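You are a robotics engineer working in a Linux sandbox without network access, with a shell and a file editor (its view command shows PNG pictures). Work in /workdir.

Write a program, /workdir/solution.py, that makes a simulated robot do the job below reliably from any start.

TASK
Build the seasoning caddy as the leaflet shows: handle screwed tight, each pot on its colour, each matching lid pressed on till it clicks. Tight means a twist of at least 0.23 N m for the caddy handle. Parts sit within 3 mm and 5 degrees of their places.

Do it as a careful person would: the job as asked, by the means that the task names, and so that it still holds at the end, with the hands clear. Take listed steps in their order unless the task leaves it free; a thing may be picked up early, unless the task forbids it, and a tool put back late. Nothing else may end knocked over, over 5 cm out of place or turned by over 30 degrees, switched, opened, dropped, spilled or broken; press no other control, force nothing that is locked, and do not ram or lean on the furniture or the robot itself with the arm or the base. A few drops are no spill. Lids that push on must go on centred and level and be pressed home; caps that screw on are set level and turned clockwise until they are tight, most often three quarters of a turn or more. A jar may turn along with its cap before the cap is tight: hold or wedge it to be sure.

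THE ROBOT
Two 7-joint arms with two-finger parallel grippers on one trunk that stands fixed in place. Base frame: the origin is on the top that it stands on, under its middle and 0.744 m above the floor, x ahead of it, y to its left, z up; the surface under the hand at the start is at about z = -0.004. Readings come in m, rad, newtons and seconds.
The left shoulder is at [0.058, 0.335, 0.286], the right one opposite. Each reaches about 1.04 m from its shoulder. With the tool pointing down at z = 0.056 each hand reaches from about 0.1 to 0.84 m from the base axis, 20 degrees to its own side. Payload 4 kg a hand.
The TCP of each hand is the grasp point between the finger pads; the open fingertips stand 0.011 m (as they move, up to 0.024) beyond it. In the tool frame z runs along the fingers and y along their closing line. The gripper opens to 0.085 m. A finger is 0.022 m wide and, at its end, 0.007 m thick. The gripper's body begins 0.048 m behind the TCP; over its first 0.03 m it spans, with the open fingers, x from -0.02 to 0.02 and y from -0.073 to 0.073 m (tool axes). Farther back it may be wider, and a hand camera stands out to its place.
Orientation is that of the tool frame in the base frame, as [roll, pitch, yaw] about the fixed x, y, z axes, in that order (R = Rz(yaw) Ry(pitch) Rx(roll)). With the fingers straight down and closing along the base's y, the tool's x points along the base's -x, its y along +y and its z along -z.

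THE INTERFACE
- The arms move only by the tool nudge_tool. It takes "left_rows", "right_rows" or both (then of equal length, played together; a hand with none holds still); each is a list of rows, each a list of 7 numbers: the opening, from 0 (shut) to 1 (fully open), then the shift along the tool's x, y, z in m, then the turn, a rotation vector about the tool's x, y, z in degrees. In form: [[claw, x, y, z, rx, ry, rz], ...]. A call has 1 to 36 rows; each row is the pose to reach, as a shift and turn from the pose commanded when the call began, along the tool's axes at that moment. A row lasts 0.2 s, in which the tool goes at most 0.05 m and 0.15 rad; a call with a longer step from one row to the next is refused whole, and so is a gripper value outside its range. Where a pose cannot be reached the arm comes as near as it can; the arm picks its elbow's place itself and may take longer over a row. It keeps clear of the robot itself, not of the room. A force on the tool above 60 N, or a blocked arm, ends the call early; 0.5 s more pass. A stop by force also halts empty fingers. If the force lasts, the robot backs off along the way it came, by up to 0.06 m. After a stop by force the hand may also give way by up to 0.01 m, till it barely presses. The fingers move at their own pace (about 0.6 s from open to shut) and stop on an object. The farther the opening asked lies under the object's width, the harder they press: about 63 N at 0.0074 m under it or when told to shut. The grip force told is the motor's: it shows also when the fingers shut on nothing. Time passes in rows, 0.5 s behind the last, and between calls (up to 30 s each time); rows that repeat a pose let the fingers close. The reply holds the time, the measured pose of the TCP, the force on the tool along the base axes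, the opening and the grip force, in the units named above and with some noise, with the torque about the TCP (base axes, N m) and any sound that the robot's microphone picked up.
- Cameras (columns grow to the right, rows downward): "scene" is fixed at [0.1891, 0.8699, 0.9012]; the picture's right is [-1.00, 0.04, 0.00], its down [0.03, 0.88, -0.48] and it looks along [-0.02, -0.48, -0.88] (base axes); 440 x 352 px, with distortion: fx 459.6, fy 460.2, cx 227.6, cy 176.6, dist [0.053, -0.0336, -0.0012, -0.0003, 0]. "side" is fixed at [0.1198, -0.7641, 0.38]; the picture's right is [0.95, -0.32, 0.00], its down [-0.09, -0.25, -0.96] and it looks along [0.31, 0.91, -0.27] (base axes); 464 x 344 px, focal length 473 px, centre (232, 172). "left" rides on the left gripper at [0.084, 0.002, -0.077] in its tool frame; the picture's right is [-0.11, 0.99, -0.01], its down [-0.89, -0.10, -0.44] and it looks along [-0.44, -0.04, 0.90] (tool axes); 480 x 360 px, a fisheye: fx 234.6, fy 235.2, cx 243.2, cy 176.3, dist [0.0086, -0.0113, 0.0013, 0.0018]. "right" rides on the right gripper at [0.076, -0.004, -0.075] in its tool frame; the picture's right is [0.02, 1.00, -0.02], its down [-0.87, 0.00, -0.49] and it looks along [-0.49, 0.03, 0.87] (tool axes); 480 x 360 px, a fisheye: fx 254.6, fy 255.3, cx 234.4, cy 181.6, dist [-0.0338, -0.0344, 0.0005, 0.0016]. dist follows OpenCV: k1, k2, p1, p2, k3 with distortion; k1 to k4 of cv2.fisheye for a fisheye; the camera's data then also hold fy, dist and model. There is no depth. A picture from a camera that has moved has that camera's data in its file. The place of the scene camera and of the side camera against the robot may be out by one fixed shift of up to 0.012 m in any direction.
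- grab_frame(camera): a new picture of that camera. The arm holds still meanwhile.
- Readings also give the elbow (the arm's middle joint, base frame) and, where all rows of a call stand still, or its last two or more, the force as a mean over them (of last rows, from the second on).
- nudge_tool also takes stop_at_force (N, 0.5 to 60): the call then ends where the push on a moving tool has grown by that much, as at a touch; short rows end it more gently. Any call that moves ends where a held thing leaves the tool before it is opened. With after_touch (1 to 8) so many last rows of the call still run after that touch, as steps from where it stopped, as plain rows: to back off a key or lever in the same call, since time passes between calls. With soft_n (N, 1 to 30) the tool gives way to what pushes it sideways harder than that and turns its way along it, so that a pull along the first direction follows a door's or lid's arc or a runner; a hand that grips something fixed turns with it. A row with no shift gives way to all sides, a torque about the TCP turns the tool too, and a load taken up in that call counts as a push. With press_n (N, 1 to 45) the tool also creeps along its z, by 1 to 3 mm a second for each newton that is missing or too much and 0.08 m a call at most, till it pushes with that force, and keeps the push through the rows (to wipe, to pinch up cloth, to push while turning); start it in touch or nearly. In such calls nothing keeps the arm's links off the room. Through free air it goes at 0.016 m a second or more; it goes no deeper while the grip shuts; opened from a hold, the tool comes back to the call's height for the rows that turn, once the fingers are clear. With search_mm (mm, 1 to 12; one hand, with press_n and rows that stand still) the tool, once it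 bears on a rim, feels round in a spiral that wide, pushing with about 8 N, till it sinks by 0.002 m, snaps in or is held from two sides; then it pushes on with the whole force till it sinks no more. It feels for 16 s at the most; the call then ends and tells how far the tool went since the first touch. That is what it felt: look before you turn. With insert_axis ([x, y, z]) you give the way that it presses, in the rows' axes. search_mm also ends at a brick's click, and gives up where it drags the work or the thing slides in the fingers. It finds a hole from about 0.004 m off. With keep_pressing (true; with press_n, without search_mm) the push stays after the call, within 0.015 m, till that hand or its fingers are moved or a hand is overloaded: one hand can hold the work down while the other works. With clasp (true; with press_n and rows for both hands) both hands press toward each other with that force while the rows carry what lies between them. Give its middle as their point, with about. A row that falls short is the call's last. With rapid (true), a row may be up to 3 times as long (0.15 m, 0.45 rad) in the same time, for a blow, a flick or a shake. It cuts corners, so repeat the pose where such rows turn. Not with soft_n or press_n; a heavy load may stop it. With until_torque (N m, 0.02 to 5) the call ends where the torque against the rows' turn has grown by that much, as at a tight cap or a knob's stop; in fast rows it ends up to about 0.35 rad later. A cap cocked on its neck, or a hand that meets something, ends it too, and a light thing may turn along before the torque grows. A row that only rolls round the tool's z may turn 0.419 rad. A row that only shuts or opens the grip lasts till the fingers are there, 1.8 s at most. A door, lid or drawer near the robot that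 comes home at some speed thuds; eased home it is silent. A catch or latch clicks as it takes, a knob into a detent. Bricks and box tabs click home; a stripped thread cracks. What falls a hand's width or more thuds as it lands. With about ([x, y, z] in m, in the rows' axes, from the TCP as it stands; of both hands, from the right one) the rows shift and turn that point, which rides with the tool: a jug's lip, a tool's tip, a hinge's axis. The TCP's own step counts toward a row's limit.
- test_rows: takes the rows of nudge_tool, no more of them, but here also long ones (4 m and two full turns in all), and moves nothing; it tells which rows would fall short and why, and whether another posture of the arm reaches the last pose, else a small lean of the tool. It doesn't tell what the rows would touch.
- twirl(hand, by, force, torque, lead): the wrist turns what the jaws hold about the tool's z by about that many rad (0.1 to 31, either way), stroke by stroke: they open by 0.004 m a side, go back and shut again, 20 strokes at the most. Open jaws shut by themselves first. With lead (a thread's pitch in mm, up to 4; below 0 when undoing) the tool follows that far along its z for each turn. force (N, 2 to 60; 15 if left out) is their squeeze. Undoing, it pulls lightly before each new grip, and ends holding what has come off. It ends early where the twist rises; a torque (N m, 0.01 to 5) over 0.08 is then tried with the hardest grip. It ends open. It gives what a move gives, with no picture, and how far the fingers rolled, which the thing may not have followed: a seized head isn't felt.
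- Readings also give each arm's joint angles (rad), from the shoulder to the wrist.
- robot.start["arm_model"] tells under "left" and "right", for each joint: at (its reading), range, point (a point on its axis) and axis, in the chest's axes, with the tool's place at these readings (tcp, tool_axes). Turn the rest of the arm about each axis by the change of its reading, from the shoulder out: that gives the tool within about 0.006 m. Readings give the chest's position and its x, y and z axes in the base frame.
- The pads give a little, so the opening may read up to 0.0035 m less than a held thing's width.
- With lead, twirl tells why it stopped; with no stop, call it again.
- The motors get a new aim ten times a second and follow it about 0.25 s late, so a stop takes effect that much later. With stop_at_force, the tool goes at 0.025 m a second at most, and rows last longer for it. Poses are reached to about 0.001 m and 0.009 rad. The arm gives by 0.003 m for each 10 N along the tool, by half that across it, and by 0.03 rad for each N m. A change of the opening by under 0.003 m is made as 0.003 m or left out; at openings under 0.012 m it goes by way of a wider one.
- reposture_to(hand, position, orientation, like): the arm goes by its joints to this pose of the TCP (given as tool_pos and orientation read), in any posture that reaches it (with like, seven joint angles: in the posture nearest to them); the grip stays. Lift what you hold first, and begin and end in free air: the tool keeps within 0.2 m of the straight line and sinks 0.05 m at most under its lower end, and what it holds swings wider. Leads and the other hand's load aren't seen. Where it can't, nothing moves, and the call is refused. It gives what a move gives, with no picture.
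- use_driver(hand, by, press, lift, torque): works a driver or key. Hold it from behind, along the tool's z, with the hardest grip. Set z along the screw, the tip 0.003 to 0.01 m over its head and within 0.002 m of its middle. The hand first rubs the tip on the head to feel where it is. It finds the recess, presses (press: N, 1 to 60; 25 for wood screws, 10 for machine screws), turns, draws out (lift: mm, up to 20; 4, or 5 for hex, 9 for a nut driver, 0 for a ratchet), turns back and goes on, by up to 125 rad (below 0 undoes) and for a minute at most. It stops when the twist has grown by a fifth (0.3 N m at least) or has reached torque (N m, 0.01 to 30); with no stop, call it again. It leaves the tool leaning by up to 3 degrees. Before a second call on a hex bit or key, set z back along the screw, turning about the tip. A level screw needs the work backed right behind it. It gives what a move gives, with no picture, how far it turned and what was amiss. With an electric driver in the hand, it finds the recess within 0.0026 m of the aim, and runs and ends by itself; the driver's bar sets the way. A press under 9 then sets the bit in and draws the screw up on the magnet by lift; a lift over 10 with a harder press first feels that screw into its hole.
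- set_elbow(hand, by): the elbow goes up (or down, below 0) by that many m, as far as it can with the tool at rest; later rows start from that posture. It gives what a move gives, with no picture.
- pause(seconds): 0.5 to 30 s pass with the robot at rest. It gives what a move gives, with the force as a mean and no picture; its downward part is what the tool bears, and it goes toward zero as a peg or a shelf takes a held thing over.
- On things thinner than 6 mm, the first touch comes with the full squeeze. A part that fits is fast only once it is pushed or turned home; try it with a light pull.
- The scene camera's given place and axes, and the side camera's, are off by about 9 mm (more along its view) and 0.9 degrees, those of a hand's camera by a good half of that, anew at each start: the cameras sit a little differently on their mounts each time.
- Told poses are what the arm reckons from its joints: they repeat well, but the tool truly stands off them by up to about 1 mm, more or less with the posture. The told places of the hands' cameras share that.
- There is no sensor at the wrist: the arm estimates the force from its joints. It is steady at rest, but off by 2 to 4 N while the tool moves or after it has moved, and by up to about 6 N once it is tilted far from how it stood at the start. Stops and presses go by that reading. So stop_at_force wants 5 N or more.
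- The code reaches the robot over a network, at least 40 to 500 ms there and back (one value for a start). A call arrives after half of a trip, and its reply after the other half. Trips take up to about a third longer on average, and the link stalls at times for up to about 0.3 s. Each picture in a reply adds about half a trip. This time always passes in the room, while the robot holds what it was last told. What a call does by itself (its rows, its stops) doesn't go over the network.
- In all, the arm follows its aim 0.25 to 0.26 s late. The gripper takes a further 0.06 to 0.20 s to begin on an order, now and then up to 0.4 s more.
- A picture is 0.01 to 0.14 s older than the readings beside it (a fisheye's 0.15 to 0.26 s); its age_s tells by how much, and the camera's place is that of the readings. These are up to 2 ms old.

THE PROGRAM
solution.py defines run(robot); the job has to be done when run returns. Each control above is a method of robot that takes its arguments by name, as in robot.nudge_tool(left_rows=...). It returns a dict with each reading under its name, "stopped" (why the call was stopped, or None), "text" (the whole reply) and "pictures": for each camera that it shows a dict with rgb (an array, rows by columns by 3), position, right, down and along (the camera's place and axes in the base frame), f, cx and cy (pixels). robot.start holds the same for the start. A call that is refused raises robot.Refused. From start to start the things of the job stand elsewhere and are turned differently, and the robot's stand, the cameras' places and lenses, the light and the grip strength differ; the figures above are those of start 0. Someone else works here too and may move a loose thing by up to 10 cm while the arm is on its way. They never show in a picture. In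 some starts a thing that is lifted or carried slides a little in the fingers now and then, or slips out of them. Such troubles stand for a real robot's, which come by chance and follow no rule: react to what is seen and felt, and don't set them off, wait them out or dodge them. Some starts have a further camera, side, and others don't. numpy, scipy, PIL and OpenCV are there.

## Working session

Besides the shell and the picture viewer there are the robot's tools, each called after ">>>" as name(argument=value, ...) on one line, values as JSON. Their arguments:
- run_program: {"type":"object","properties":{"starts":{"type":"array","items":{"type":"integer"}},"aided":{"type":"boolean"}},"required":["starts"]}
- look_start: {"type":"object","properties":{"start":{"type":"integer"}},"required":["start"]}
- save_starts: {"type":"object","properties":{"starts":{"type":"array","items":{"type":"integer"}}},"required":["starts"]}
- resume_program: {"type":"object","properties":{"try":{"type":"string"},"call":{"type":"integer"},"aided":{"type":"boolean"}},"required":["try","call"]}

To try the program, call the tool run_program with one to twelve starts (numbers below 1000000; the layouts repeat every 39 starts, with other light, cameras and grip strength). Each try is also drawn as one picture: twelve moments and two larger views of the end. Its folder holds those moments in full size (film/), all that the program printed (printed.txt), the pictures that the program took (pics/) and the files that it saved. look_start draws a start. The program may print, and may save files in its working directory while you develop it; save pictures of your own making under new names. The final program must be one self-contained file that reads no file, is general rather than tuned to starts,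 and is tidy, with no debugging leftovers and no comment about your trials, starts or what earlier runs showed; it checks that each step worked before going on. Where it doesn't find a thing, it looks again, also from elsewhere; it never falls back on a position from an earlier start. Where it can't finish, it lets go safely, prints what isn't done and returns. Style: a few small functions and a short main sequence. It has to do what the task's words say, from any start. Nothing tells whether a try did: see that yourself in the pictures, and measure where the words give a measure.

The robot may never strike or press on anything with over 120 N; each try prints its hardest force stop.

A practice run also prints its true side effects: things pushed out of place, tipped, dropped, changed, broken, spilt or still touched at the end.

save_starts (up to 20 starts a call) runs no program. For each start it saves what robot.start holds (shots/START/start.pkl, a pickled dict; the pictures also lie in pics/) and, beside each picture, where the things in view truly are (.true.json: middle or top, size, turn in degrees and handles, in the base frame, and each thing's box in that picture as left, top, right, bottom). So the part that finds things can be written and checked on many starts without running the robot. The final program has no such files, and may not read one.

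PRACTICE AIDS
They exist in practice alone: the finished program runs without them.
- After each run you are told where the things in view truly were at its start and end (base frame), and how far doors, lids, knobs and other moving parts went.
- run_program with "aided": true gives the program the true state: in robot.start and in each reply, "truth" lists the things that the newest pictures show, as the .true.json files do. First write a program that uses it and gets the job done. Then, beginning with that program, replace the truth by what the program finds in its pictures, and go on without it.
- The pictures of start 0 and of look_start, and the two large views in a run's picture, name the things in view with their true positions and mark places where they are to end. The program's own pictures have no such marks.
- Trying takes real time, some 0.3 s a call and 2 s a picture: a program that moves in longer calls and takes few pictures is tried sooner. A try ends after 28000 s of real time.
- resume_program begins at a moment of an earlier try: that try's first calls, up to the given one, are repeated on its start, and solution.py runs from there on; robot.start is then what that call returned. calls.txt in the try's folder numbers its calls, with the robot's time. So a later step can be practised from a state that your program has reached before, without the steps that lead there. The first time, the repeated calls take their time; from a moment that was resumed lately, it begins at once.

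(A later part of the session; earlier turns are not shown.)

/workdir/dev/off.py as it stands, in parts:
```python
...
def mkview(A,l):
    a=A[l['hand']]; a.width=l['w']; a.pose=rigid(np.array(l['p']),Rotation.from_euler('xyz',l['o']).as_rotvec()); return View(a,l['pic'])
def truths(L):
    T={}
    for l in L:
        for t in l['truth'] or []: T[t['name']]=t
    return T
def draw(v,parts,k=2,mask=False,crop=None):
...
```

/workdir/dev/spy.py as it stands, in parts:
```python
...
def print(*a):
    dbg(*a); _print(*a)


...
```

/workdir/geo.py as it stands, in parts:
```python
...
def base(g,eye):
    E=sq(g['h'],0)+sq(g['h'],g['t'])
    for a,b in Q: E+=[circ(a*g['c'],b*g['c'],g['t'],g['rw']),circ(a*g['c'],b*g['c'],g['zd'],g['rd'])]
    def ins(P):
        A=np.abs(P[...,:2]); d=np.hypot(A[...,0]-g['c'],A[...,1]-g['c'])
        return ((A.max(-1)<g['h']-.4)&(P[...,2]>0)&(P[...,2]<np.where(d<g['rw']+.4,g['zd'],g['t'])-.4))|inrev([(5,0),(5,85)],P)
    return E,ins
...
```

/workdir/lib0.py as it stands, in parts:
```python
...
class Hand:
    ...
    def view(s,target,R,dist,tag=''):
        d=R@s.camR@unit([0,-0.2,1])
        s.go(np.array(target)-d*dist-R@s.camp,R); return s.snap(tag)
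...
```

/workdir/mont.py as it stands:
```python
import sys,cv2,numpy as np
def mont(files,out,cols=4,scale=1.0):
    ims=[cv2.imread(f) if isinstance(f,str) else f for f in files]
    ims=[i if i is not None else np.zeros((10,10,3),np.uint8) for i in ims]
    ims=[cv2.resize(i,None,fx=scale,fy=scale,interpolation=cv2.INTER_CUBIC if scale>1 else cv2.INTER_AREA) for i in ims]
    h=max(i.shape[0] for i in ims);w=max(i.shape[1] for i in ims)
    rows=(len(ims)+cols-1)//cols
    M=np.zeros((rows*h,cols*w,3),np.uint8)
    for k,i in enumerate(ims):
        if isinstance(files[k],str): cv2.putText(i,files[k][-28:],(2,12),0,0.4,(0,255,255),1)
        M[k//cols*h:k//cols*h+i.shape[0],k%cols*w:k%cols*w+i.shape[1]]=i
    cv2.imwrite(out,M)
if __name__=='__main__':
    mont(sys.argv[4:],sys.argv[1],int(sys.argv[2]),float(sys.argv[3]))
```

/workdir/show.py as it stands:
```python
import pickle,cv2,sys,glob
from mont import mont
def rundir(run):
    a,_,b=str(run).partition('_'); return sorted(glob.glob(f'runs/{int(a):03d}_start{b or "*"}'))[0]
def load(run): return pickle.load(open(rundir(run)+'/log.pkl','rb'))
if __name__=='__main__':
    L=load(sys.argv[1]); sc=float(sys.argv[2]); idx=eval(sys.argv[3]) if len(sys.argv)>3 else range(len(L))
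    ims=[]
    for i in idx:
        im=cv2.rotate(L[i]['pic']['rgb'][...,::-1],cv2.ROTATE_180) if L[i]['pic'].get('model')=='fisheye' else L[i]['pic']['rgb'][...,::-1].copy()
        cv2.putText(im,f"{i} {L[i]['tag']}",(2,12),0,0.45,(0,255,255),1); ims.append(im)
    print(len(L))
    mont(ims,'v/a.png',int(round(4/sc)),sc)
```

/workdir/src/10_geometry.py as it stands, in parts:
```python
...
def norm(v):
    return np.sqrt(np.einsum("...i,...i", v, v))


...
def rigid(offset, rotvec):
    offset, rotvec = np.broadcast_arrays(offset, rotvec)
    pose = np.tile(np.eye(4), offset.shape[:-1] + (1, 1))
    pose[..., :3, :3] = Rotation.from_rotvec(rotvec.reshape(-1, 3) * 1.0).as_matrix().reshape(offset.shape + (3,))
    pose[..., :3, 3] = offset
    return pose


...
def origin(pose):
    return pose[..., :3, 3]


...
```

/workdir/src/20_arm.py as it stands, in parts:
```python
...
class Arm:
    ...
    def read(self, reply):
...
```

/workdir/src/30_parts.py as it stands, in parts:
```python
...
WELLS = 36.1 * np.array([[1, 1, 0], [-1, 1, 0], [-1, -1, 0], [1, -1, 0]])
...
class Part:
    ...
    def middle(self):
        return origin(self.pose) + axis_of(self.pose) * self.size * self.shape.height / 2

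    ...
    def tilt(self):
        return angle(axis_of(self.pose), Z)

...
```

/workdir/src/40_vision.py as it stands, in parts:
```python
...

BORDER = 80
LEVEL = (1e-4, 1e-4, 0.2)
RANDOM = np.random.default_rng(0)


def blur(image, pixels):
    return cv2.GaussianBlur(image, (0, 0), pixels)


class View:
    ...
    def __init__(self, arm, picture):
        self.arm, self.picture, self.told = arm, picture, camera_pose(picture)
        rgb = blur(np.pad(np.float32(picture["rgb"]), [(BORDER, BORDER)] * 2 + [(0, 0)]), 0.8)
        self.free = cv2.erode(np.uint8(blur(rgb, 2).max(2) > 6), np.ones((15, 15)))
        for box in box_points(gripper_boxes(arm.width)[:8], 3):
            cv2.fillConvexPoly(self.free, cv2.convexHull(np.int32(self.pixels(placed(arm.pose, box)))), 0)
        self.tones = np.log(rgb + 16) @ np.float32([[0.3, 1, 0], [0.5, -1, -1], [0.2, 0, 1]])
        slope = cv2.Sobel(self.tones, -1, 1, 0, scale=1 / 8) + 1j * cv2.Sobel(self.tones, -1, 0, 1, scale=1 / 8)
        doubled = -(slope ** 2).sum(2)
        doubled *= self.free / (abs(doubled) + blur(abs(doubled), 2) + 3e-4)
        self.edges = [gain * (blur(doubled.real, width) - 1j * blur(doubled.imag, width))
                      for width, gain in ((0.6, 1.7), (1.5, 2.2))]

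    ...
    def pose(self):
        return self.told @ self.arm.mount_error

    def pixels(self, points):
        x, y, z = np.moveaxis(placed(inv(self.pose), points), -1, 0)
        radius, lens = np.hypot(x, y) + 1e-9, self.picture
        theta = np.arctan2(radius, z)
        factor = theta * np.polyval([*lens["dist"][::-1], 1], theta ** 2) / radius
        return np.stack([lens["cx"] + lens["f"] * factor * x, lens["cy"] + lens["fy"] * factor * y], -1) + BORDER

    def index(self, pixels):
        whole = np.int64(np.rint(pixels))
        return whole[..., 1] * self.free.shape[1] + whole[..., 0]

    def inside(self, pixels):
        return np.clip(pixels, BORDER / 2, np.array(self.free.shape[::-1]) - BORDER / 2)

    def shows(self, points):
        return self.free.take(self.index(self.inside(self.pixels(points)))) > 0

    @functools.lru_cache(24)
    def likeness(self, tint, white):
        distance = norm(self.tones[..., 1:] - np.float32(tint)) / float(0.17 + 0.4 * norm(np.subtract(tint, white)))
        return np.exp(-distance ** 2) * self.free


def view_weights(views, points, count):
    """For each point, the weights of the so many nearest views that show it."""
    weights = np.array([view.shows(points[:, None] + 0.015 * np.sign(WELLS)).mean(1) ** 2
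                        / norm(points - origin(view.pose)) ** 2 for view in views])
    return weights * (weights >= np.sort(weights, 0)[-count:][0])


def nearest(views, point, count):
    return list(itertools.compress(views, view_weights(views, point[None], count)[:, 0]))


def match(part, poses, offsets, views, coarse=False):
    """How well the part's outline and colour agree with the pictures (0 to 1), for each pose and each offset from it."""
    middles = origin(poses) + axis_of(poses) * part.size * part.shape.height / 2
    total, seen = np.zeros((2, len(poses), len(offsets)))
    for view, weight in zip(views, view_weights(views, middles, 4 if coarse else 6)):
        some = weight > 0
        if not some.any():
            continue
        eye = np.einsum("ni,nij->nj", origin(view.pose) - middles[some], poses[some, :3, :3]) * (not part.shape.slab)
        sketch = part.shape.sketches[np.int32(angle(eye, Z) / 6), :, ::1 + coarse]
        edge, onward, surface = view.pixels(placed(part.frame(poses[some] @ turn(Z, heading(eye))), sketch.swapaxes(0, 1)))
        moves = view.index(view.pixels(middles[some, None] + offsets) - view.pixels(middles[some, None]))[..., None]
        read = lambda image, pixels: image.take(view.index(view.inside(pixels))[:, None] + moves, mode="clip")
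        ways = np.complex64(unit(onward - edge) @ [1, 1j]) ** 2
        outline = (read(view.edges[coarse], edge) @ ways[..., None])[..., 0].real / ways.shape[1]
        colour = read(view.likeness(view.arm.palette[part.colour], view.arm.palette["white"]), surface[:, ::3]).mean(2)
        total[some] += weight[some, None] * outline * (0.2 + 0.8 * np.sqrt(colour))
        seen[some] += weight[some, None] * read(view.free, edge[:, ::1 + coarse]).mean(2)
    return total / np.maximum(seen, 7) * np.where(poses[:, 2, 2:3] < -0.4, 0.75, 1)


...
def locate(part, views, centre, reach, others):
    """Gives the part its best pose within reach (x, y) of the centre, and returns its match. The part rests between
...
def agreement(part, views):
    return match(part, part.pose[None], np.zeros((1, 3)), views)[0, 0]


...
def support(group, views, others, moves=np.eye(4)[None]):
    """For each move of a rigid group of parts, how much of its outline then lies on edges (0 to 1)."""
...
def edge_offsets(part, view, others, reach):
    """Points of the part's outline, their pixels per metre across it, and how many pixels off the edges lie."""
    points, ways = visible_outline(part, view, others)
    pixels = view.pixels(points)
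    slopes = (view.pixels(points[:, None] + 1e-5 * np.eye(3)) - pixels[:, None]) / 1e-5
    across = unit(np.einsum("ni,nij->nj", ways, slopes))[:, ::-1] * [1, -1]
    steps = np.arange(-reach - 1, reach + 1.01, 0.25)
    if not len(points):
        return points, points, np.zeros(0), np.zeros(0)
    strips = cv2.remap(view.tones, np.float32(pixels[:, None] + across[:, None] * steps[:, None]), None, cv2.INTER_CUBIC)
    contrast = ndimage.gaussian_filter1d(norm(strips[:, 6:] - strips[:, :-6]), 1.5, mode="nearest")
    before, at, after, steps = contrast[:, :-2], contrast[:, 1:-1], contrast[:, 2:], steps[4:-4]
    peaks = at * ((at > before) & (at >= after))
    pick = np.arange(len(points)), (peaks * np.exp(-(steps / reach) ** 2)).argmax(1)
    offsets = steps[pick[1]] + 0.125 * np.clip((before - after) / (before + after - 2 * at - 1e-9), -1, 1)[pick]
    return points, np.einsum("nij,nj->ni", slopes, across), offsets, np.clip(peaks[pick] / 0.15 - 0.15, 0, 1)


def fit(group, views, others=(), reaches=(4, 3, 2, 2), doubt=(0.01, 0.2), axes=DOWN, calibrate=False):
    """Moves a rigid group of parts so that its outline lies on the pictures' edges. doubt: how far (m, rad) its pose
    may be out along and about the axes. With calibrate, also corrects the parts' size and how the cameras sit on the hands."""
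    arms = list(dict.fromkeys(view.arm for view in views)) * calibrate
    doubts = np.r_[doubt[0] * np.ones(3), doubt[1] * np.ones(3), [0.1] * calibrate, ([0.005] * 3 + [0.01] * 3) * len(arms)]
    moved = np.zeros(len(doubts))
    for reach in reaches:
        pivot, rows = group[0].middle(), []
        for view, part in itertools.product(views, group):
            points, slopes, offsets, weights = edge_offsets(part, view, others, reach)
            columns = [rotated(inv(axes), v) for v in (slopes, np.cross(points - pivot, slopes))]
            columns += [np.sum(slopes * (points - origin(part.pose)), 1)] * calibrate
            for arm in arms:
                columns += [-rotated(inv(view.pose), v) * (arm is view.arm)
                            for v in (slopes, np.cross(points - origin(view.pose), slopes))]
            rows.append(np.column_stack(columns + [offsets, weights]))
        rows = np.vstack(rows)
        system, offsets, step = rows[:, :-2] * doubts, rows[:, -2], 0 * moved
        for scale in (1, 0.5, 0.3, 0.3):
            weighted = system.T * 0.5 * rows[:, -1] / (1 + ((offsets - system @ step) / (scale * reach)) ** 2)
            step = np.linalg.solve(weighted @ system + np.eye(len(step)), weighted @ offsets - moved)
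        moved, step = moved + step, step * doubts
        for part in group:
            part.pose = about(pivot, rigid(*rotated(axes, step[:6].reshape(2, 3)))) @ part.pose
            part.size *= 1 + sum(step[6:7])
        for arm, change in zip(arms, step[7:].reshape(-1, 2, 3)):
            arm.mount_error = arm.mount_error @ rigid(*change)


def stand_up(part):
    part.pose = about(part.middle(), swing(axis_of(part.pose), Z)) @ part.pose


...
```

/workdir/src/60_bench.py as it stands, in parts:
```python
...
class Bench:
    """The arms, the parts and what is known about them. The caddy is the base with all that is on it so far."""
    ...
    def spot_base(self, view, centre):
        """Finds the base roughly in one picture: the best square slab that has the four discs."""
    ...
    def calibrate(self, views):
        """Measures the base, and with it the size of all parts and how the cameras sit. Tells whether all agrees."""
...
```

View /workdir/v/a.png

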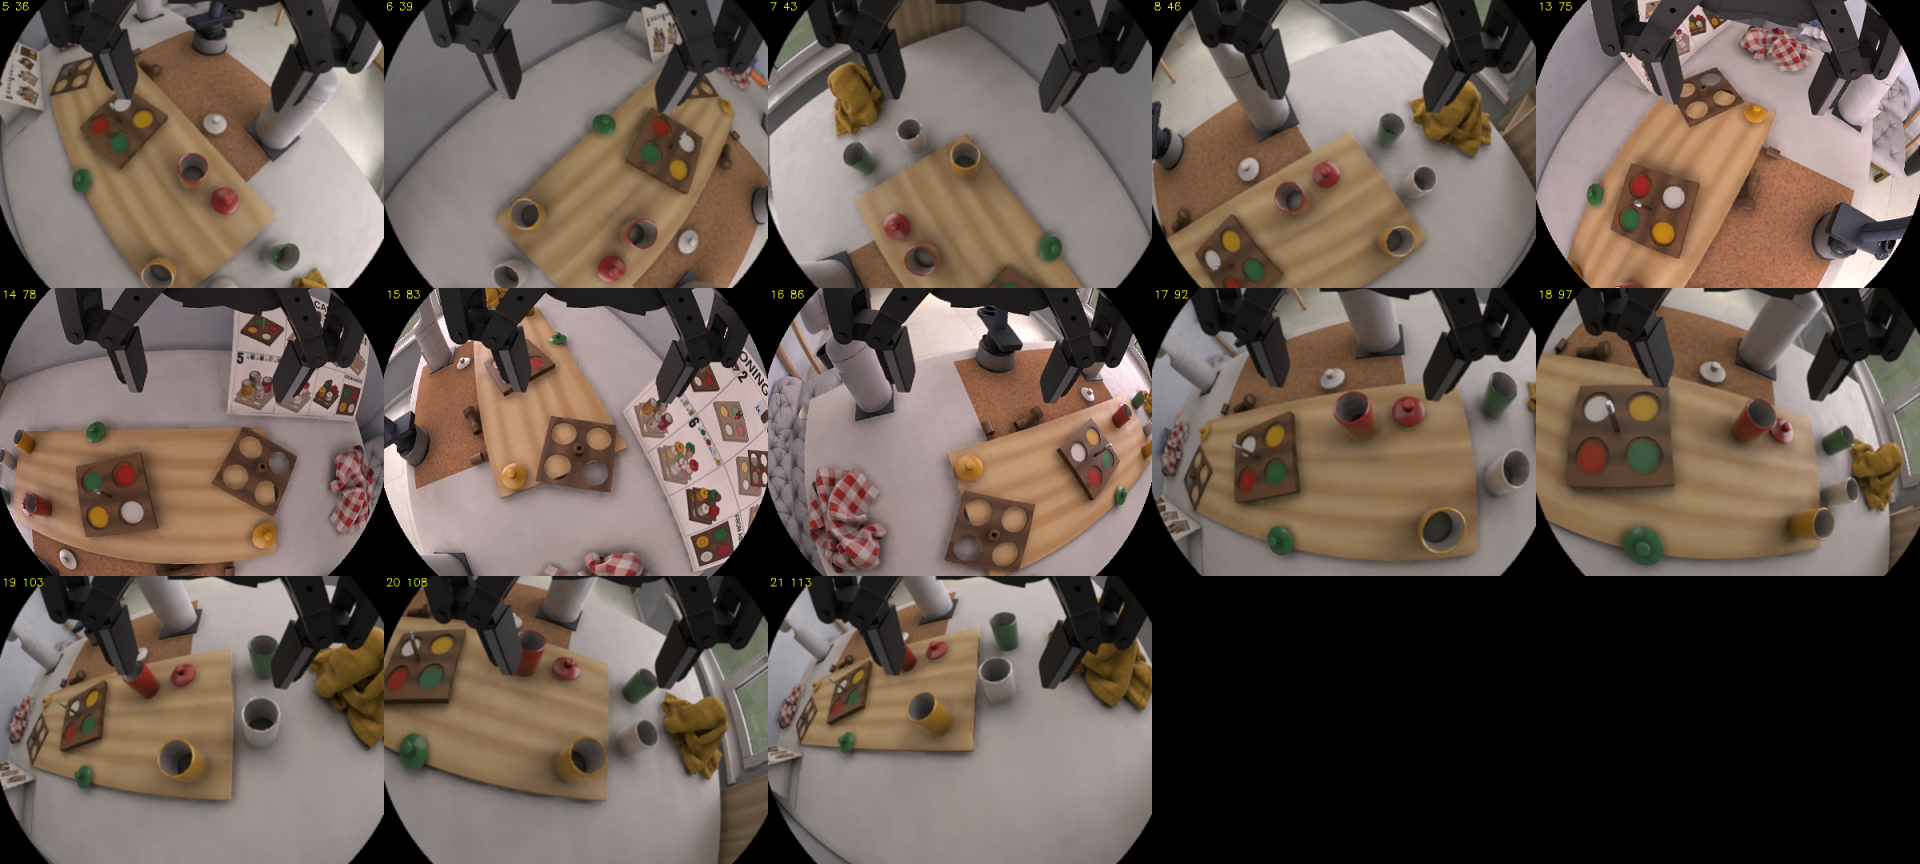

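```bash
cd /workdir && cat >> dev/off.py <<'E'
def true_name(part):
    return {"base": "caddy base", "spacer": "wooden spacer", "plate": "four hole plate", "handle": "caddy handle"}.get(
        part.name, part.name.replace(" pot", " seasoning pot").replace(" lid", " pot lid"))
def new_bench():
    b=Bench(types.SimpleNamespace(start=pickle.load(open(f'/workdir/shots/0/start.pkl','rb')))); b.A={a.name:a for a in b.arms}; b.P={p.name:p for p in b.parts}; return b
def restore(b,st):
    for p in b.parts: p.pose,p.size=st['poses'][p.name],st['size']
    b.wells=st['wells']; b.caddy=[b.P[n] for n in st['caddy']]
    for a in b.arms: a.mount_error,a.palette=st['mount'][a.name],st['palette'][a.name]
def survey_scene(d):
    "bench calibrated afresh from the first 17 pictures of a run"
    L=pickle.load(open(d+'/log.pkl','rb'))
    n=next((i+1 for i,l in enumerate(L) if 'states' in l),17); L=L[max(0,n-17):n]
    b=new_bench(); VS=[mkview(b.A,l) for l in L]; T=truths(L)
    b.spot_base(VS[0],np.array([.32,L[0]['p'][1],.012])); b.calibrate(VS[1:]); return b,VS[1:],T
def scenes():
    return [d for d in sorted(glob.glob('runs/0*')) if int(d[5:8])>=12 and d not in('runs/012_start0',) and os.path.exists(d+'/log.pkl') and os.path.getsize(d+'/log.pkl')>8e6 and not os.path.exists(d+'/skip')]
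E
cat > t2.py <<'E'
exec(open('dev/off.py').read())
for d,name in (('runs/015_start8','spacer'),('runs/015_start17','yellow lid')):
    b,VS,T=survey_scene(d); p=b.P[name]; c=np.array(T[true_name(p)]['centre'])
    for k in range(3):
        sc=locate(p,VS,np.r_[c[:2]+k*.007,origin(b.base.pose)[2]],(.01,.01),[b.base]); print(name,sc,(p.middle()-c)*1e3,p.tilt(),match(p,p.pose[None],np.zeros((1,3)),VS,True),support([p],nearest(VS,c,6),()))
    print(np.array([agreement(p,[v]) for v in VS])); print(view_weights(VS,c[None],16)[:,0])
    mont([draw(v,[],3,crop=(c,90)) for v in nearest(VS,c,7)],f'v/{name[0]}.png',7)
mont(['v/s.png','v/y.png'],'v/a.png',1)
E
python3 t2.py
```

```text
spacer 0.46175932747500364 [-1.84  0.37 -0.02] 91.4326457297686 [[0.38]] [0.49]
spacer 0.44674383053557376 [-1.85  0.35 -0.11] 90.92659991818984 [[0.36]] [0.47]
spacer 0.4446298298038198 [-1.81  0.31 -0.17] 90.82782579549692 [[0.36]] [0.48]
[0.29 0.   0.2  0.   0.01 0.13 0.   0.   0.   0.41 0.08 0.29 0.35 0.04 0.35 0.45]
[5.39 0.   3.95 0.27 0.68 2.71 0.   0.   0.   5.19 2.38 2.18 6.22 1.72 5.57 6.05]
yellow lid 0.3263599963384465 [-0.31 -0.99 -1.84] 8.837365666277758 [[0.36]] [0.38]
yellow lid 0.3350793479731612 [-0.21 -0.93 -0.52] 2.990568551675976 [[0.36]] [0.36]
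yellow lid 0.3331440695338064 [-0.27 -0.9  -0.54] 2.9201218276644574 [[0.36]] [0.36]
[0.   0.   0.   0.01 0.3  0.04 0.   0.49 0.26 0.   0.01 0.   0.   0.   0.   0.  ]
[0.   0.   0.   3.2  5.48 1.4  0.48 7.34 4.68 0.23 2.41 0.   0.   0.   0.   0.  ]
```

View /workdir/v/a.png

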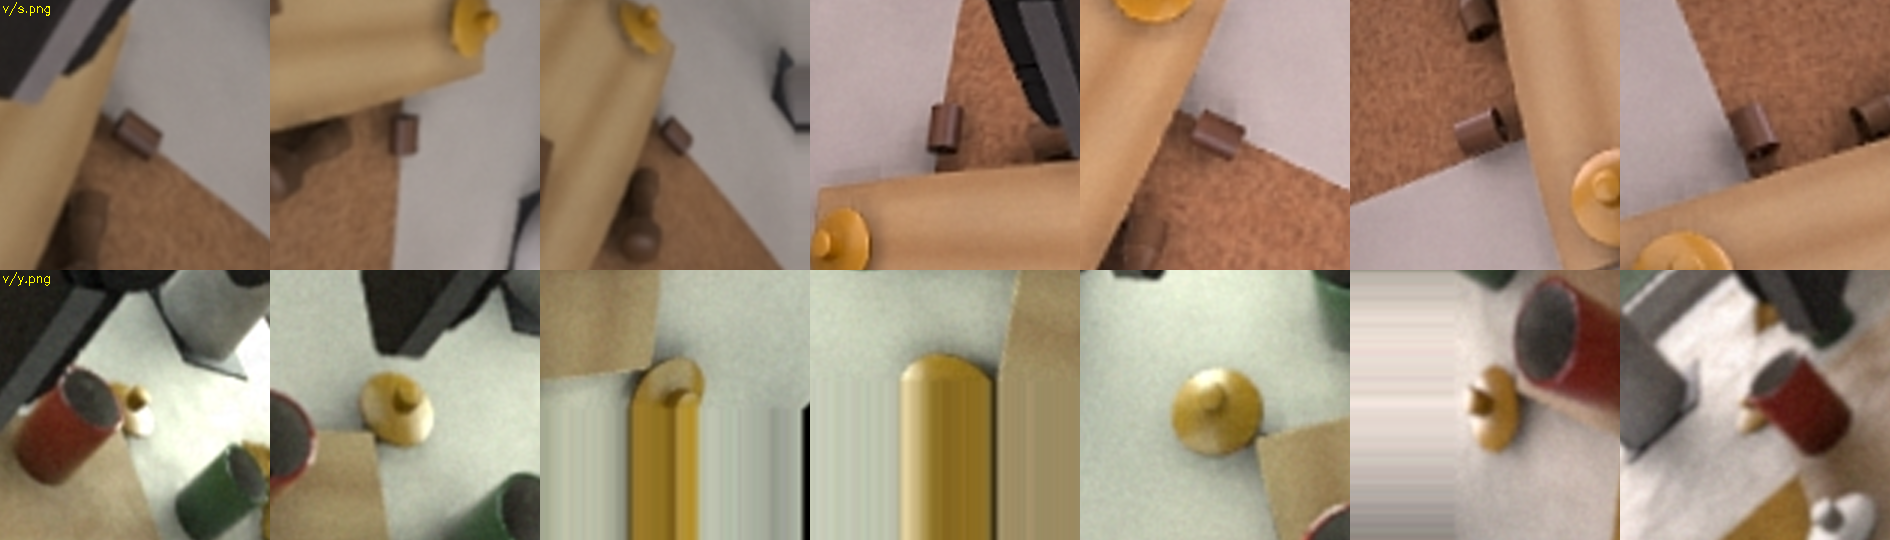

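```bash
cd /workdir && cat > t2.py <<'E'
exec(open('dev/off.py').read())
for d in scenes()[int(sys.argv[1])::2]:
    b,VS,T=survey_scene(d); o=[]
    def rel(points):
        r=[]
        for v in nearest(VS,points[0],5):
            L=v.tones[...,0]; bg=cv2.morphologyEx(L,cv2.MORPH_CLOSE,np.ones((41,41)))
            i=v.index(v.inside(v.pixels(points))); r.append([np.median(L.take(i))-np.median(L[v.free>0]),np.median((L-bg).take(i)),np.median(v.likeness(v.arm.palette['wood'],v.arm.palette['white']).take(i))])
        return np.median(r,0)
    c=np.array(T['wooden spacer']['centre']); o0=origin(b.base.pose)
    print(d[5:],'spacer',rel(c+.005*np.sign(WELLS)),'handle',rel(T['caddy handle']['centre']+.002*np.sign(WELLS)),'base',rel(o0+[0,0,.018]+.012*np.sign(WELLS)),'board',rel(o0+np.sign(WELLS)*[.03,.14,0]),'mat',rel(o0+[-.16,0,-.01]+np.sign(WELLS)*[.01,.04,0]))
E
python3 t2.py 0 > o0.txt 2>&1 & python3 t2.py 1 > o1.txt 2>&1; wait; cat o0.txt o1.txt
```

```text
013_start0 spacer [-0.85 -0.8   0.93] handle [-0.34 -0.29  0.98] base [-0.46 -0.1   0.96] board [-0.03 -0.09  0.66] mat [-0.4  -0.19  0.49]
013_start16 spacer [-0.49 -0.66  0.78] handle [-0.29 -0.67  0.93] base [-0.44 -0.05  0.97] board [ 0.05 -0.09  0.44] mat [-0.01 -0.07  0.97]
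013_start21 spacer [-0.87 -0.83  0.69] handle [-0.55 -0.54  0.94] base [-0.49 -0.14  0.98] board [ 0.04 -0.09  0.68] mat [-0.04 -0.08  0.02]
013_start26 spacer [-0.81 -0.72  0.94] handle [-0.27 -0.2   0.97] base [-0.5  -0.11  0.99] board [ 0.05 -0.06  0.84] mat [-0.04 -0.03  0.12]
013_start31 spacer [-0.61 -0.55  0.95] handle [-0.53 -0.5   0.98] base [-0.52 -0.11  0.98] board [ 0.   -0.1   0.71] mat [-0.06 -0.09  0.17]
013_start37 spacer [-0.7  -0.75  0.93] handle [-0.55 -0.61  0.94] base [-0.6  -0.16  0.97] board [-0.11 -0.15  0.53] mat [-0.09 -0.07  0.39]
015_start8 spacer [-0.4  -0.48  0.86] handle [-0.7  -0.6   0.99] base [-0.55 -0.15  0.97] board [-0.01 -0.07  0.88] mat [-0.15 -0.06  0.95]
013_start14 spacer [-0.93 -0.82  0.8 ] handle [-0.39 -0.38  0.93] base [-0.44 -0.18  0.98] board [-0.01 -0.12  0.58] mat [-0.14 -0.11  0.89]
013_start2 spacer [-0.61 -0.6   0.79] handle [-0.27 -0.19  0.97] base [-0.47 -0.13  0.97] board [ 0.   -0.08  0.63] mat [-0.17 -0.13  0.56]
013_start24 spacer [-0.33 -0.36  0.92] handle [-0.46 -0.49  0.95] base [-0.45 -0.16  0.98] board [ 0.   -0.11  0.52] mat [ 0.01 -0.05  0.98]
013_start29 spacer [-0.29 -0.34  0.93] handle [-0.43 -0.32  0.88] base [-0.44 -0.14  0.98] board [ 0.11 -0.05  0.86] mat [-0.09 -0.08  0.37]
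013_start33 spacer [-0.91 -0.68  0.81] handle [-0.44 -0.36  0.94] base [-0.52 -0.1   0.96] board [ 0.02 -0.06  0.79] mat [ 0.02 -0.04  0.8 ]
015_start17 spacer [-0.73 -0.68  0.81] handle [-0.39 -0.35  0.86] base [-0.47 -0.1   0.97] board [ 0.03 -0.06  0.73] mat [-0.03 -0.07  0.07]
```

```bash
cd /workdir && python3 - <<'E'
s=open('src/40_vision.py').read()
a=s.index('    @functools.lru_cache(24)'); b=s.index('def view_weights')
s=s[:a]+'''    def likeness(self, colour):
        """For each pixel, how much it is of this colour. The wood is also darker than most of the picture."""
        return self.tinted(self.arm.palette[colour], self.arm.palette["white"], colour == "wood")

    @functools.lru_cache(48)
    def tinted(self, tint, white, dark):
        distance = norm(self.tones[..., 1:] - np.float32(tint)) / float(0.17 + 0.4 * norm(np.subtract(tint, white)))
        darkness = np.median(self.tones[self.free > 0, 0]) - self.tones[..., 0]
        return np.exp(-distance ** 2) * self.free * (np.clip(darkness / 0.3, 0, 1) ** 2 if dark else 1)


'''+s[b:]
s=s.replace('view.likeness(view.arm.palette[part.colour], view.arm.palette["white"])','view.likeness(part.colour)')
s=s.replace('''view.likeness(part.colour)
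              .take(''','''view.likeness(part.colour).take(''')
s=s.replace("        rgb = blur(np.pad(","        self.rgb = rgb = blur(np.pad(")
s=s.replace('''    strips = cv2.remap(view.tones, np.float32(pixels[:, None] + across[:, None] * steps[:, None]), None, cv2.INTER_CUBIC)
''','''    strips = cv2.remap(view.rgb, np.float32(pixels[:, None] + across[:, None] * steps[:, None]), None, cv2.INTER_CUBIC) + 16
    strips = strips.clip(1) ** GAMMA[0]  # DEV
    strips = strips / strips.mean(1, keepdims=True) @ OPPONENTS
    strips /= GAMMA[0]  # DEV
''')
s=s.replace("np.log(rgb + 16) @ np.float32([[0.3, 1, 0], [0.5, -1, -1], [0.2, 0, 1]])","np.log(rgb + 16) @ OPPONENTS")
s=s.replace("BORDER = 80\n","BORDER = 80\nGAMMA = [1]  # DEV\nOPPONENTS = np.float32([[0.3, 1, 0], [0.5, -1, -1], [0.2, 0, 1]])\n")
s=s.replace("[0.1] * calibrate, (","0.1 if calibrate else 0.02, (")
s=s.replace("columns += [np.sum(slopes * (points - origin(part.pose)), 1)] * calibrate","columns += [np.sum(slopes * (points - (origin(part.pose) if calibrate else part.middle())), 1)]")
s=s.replace("        moved, step = moved + step, step * doubts\n","        moved, step = moved + step, step * doubts\n        moved[6] *= calibrate\n")
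s=s.replace("part.size *= 1 + sum(step[6:7])","part.size *= 1 + calibrate * step[6]")
s=s.replace("arm.mount_error @ rigid(*change)\n","arm.mount_error @ rigid(*change)\n    return step[6]  # DEV\n")
open('src/40_vision.py','w').write(s)
E
cat > t3.py <<'E'
exec(open('dev/off.py').read())
d=sys.argv[1]; L=pickle.load(open(d+'/log.pkl','rb')); R=collections.defaultdict(list)
for g in eval(sys.argv[2]):
    GAMMA[0]=g
    b,VS,T=survey_scene(d); R['base'].append(np.r_[(b.base.middle()-T['caddy base']['centre'])*1e3,(b.base.size*150/T['caddy base']['size'][0]-1)*100]); me={a.name:a.mount_error for a in b.arms}; size=b.base.size
    for i,l in enumerate(L):
        for what,name,st in l.get('states',[]):
            if what in('approach','SEAT'):
                restore(b,{**st,'mount':me,'size':size}); p=b.P[name]; t={t['name']:t for t in l['truth']}.get(true_name(p))
                idx=[i-1,i] if what=='SEAT' else [i-4,i-3,i] if p.colour=='wood' else [i-2,i-1,i]
                V=[mkview(b.A,L[k]) for k in idx]
                if p.tilt()<8: stand_up(p)
                sc=fit([p],V,b.parts,doubt=(.01,LEVEL if p.tilt()<8 else .2))
                if t: R[what[0]+' '+name].append(np.r_[(p.middle()-t['centre'])*1e3,sc*100]) if len(R[what[0]+' '+name])<len(R['base']) else 0
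np.set_printoptions(precision=1,sign=' ',floatmode='fixed')
for k,v in R.items(): print(k.ljust(13),*v)
E
python3 t3.py runs/015_start17 "[.02,1,2]"
```

```text
base          [-0.1  0.0  0.1 -1.0] [-0.1  0.1  0.1 -1.0] [-0.1  0.1  0.2 -1.0]
a spacer      [-1.0 -0.8  1.1 -0.1] [-1.0 -0.7  1.2  1.4] [-0.9 -0.6  1.2  2.8]
S spacer      [-1.1 -0.2  0.2  0.4] [-0.9 -0.3  0.3  0.5] [-0.8 -0.5  0.4  0.6]
a plate       [ 0.8  0.4  0.4 -0.0] [ 0.8  0.4  0.7  0.2] [ 0.7  0.5  1.0  0.5]
S plate       [ 0.6  1.1 -0.2  0.3] [ 0.5  1.0  0.2  0.5] [ 0.4  1.0  0.7  0.6]
a handle      [-0.6  1.2  0.2 -0.9] [-0.5  1.1  0.1  0.5] [-0.6  1.1  0.0  1.8]
S handle      [-0.0  1.3 -1.9  1.5] [ 0.0  1.0 -1.5  1.3] [ 0.1  0.7 -1.2  1.2]
a green pot   [-0.2  0.2  1.8 -1.4] [-0.2  0.2  1.5 -0.7] [-0.2  0.3  1.0  0.2]
S green pot   [-0.5  0.7  0.6 -1.9] [-0.6  0.5  0.7 -1.0] [-0.8  0.4  0.7 -0.1]
a red pot     [-0.5  0.4  1.2 -0.7] [-0.5  0.4  0.5  0.2] [-0.5  0.5  0.1  0.7]
S red pot     [-1.1  1.0  0.7 -1.0] [-0.8  0.9  0.8  0.5] [-0.8  0.7  0.6  1.6]
a yellow pot  [-0.6  1.6 -0.4 -1.3] [-0.7  1.2 -0.1 -0.3] [-0.8  1.1  0.1  0.6]
S yellow pot  [-0.7  1.2  2.2 -0.2] [-0.6  1.2  0.9 -0.1] [-0.6  1.2  0.4  0.1]
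a white pot   [ 0.2  0.8  2.8 -0.8] [-0.0  0.7  1.6 -0.3] [-0.2  0.5  1.0  0.1]
S white pot   [ 0.4  1.3  1.6  0.5] [ 0.3  1.2  0.2  0.2] [ 0.2  1.2 -0.5  0.4]
a green lid   [-0.8  0.7  0.1 -1.2] [-0.7  0.7  0.6  0.1] [-0.5  0.6  0.9  1.3]
S green lid   [-0.7  1.3 -1.3 -0.8] [-0.3  1.3 -0.5 -0.6] [-0.1  1.6 -0.2 -0.5]
a red lid     [-0.1  0.0 -0.5 -1.5] [-0.2 -0.3 -0.3  0.2] [-0.2 -0.5 -0.1  1.8]
S red lid     [ 0.5 -0.0  0.7 -0.0] [ 0.3 -0.1  1.0 -0.6] [-0.1 -0.1  1.2 -0.9]
a yellow lid  [-0.8 -0.6 -1.0 -2.7] [-0.2 -0.2  0.6 -0.4] [-0.5 -0.3  0.4  2.3]
S yellow lid  [-1.1  0.4  0.9  2.9] [-0.9  0.2  0.8  1.3] [-0.7  0.2  0.7 -0.0]
a white lid   [-0.6  0.1  1.0  2.3] [-0.4  0.2  1.1  0.8] [-0.3  0.2  1.1 -0.5]
S white lid   [-0.5  1.2  0.8  3.4] [-0.5  1.0  0.6  1.5] [-0.6  0.9  0.5 -0.1]
```

```bash
cd /workdir && f=runs/015_start17/dbg.txt; S='s/q\[[^]]*\]//; s/.insert_axis[^]]*\]//; s/T\[[^]]*\]//; s/  */ /g'; grep -B5 "yellow pot: something" $f | sed "$S" | cut -c1-220; echo; grep -B2 -A1 "press_n.: 42" $f | sed "$S" | cut -c1-230 | grep -v "^--"; grep -B1 -A2 search_mm $f | head -5 | sed "$S"; python3 - <<'E'
import pickle
L=pickle.load(open('runs/015_start17/log.pkl','rb'))
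for i in range(69,74): print(i,[(t['centre'],t['yaw']) for t in L[i]['truth'] if t['name']=='yellow seasoning pot'])
E
```

```text
 #538 nudge r 1 t1148 p[0.3707, 0.2053, 0.1154] F[0.7, 0.9, 1.3] w0.0591 g0.0 
 #539 nudge r 15 t1152 p[0.3707, 0.2066, 0.0684] F[1.0, 0.9, 1.7] w0.0591 g0.2 {'stop_at_force': 8} ["stopped in row 15 (right hand): the force on the tool changed by as much as was asked; the commanded pose now lies on 
 #540 nudge r 1 t1153 p[0.3711, 0.2049, 0.0688] F[0.8, 1.8, -0.8] w0.0591 g0.4 
 #541 nudge r 4 t1154 p[0.3705, 0.2052, 0.0982] F[0.9, 1.7, -0.3] w0.0591 g0.1 
 #542 nudge r 5 t1156 p[0.3707, 0.204, 0.2601] F[-0.1, 1.4, 0.0] w0.0591 g0.0 
The yellow pot: something is in the fingers' way.

 #709 nudge r 13 t1437 p[0.3771, -0.1427, 0.1126] F[1.7, 0.2, -0.1] w0.0159 g72.7 {'stop_at_force': 8} ['heard: snap', "stopped in row 13 (right hand): the force on the tool changed by as much as was asked; the commanded pose now 
LOWER [ 0.1 0.1 -0.5]
 #710 nudge r 10 t1440 p[0.3784, -0.142, 0.1123] F[-6.3, -3.6, 41.5] w0.0159 g72.7 {'press_n': 42, } 
 #711 nudge r 4 t1441 p[0.3782, -0.1419, 0.1124] F[1.6, 0.2, 9.3] w0.0159 g72.9 
 #756 nudge r 13 t1518 p[0.3079, -0.1519, 0.1126] F[-0.7, 1.2, 0.1] w0.0159 g71.6 {'stop_at_force': 8} ['heard: snap', "stopped in row 12 (right hand): the force on the tool changed by as much as was asked; the commanded pose now 
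LOWER [0.1 0.1 0.9]
 #757 nudge r 10 t1521 p[0.3086, -0.1518, 0.1122] F[-5.4, -3.7, 42.0] w0.0159 g71.9 {'press_n': 42, } 
 #758 nudge r 4 t1522 p[0.3087, -0.1518, 0.1123] F[1.4, 1.7, 3.7] w0.0159 g71.9 
 #815 nudge r 13 t1616 p[0.386, -0.2087, 0.1108] F[1.8, 1.5, 2.5] w0.0159 g58.8 {'stop_at_force': 8} ['heard: snap', "stopped in row 12 (right hand): the force on the tool changed by as much as was asked; the commanded pose now li
LOWER [0. 0.2 1.4]
 #816 nudge r 10 t1618 p[0.3869, -0.2085, 0.1107] F[-5.9, -0.5, 42.4] w0.0159 g58.9 {'press_n': 42, } 
 #817 nudge r 4 t1620 p[0.387, -0.2086, 0.1108] F[0.5, 1.6, 8.9] w0.0159 g58.3 
 #861 nudge r 13 t1698 p[0.3181, -0.2192, 0.1153] F[0.0, 1.0, 0.2] w0.0159 g59.0 {'stop_at_force': 8} ['heard: snap', "stopped in row 10 (right hand): the force on the tool changed by as much as was asked; the commanded pose now l
LOWER [-0.1 -0.2 4.5]
 #862 nudge r 10 t1701 p[0.3191, -0.2191, 0.1146] F[-4.5, -4.5, 41.7] w0.0159 g59.4 {'press_n': 42, } 
 #863 nudge r 4 t1702 p[0.3185, -0.2189, 0.115] F[2.0, 1.0, 4.3] w0.0159 g59.3 
 #904 nudge r 13 t1779 p[0.3176, -0.221, 0.1188] F[0.6, 1.4, 1.4] w0.0159 g70.9 {'stop_at_force': 8} ["stopped in row 10 (right hand): the force on the tool changed by as much as was asked; the commanded pose now lies on the row's
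LOWER [0.1 0.1 4.8]
 #905 nudge r 10 t1782 p[0.3186, -0.2209, 0.1185] F[-5.2, -0.3, 40.3] w0.0159 g71.0 {'press_n': 42, } 
 #906 nudge r 4 t1783 p[0.3184, -0.2207, 0.1187] F[0.7, 2.5, 5.9] w0.0159 g70.7 
 #907 nudge r 1 t1784 p[0.3171, -0.2208, 0.1187] F[2.1, 1.9, 1.6] w0.0159 g70.4 
 #908 nudge r 10 t1801 p[0.3159, -0.2193, 0.1186] F[3.2, -4.0, 6.4] w0.0159 g71.0 {'press_n': 42, , 'search_mm': 3} ['the right tool went since the first touch: [-0.0015, 0.0017, 0.0002]']
 #909 nudge r 1 t1802 p[0.3158, -0.2189, 0.1188] F[2.8, -3.6, 3.9] w0.0159 g70.4 
LOWER [-0.1 -0.1 33.3]
 #419 nudge r 10 t939 p[0.3788, -0.1427, 0.0814] F[1.2, 0.7, 1.5] w0.0481 g79.8 {'press_n': 12, , 'search_mm': 4} ['the right tool went since the first touch: [-0.0039, 0.0013, -0.0336]', 'stopped in row 10 (right hand): it sank and bears again, or is held from two sides; the commanded pose is now the measured one']
SEARCHED [-3. 1.5 -0.4]
 #420 nudge r 3 t940 p[0.3788, -0.1425, 0.0814] F[1.5, 1.7, 1.3] w0.0481 g79.3 {'stop_at_force': 8} ["stopped in row 3 (right hand): the force on the tool changed by as much as was asked; the commanded pose now lies on the row's line, as far along as t"]
--
69 [([0.371, 0.203, 0.026], 141.0)]
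70 [([0.371, 0.203, 0.026], 141.0)]
71 [([0.371, 0.203, 0.026], 141.0)]
72 [([0.435, 0.211, 0.026], 141.0)]
73 [([0.435, 0.211, 0.026], 141.0)]
```

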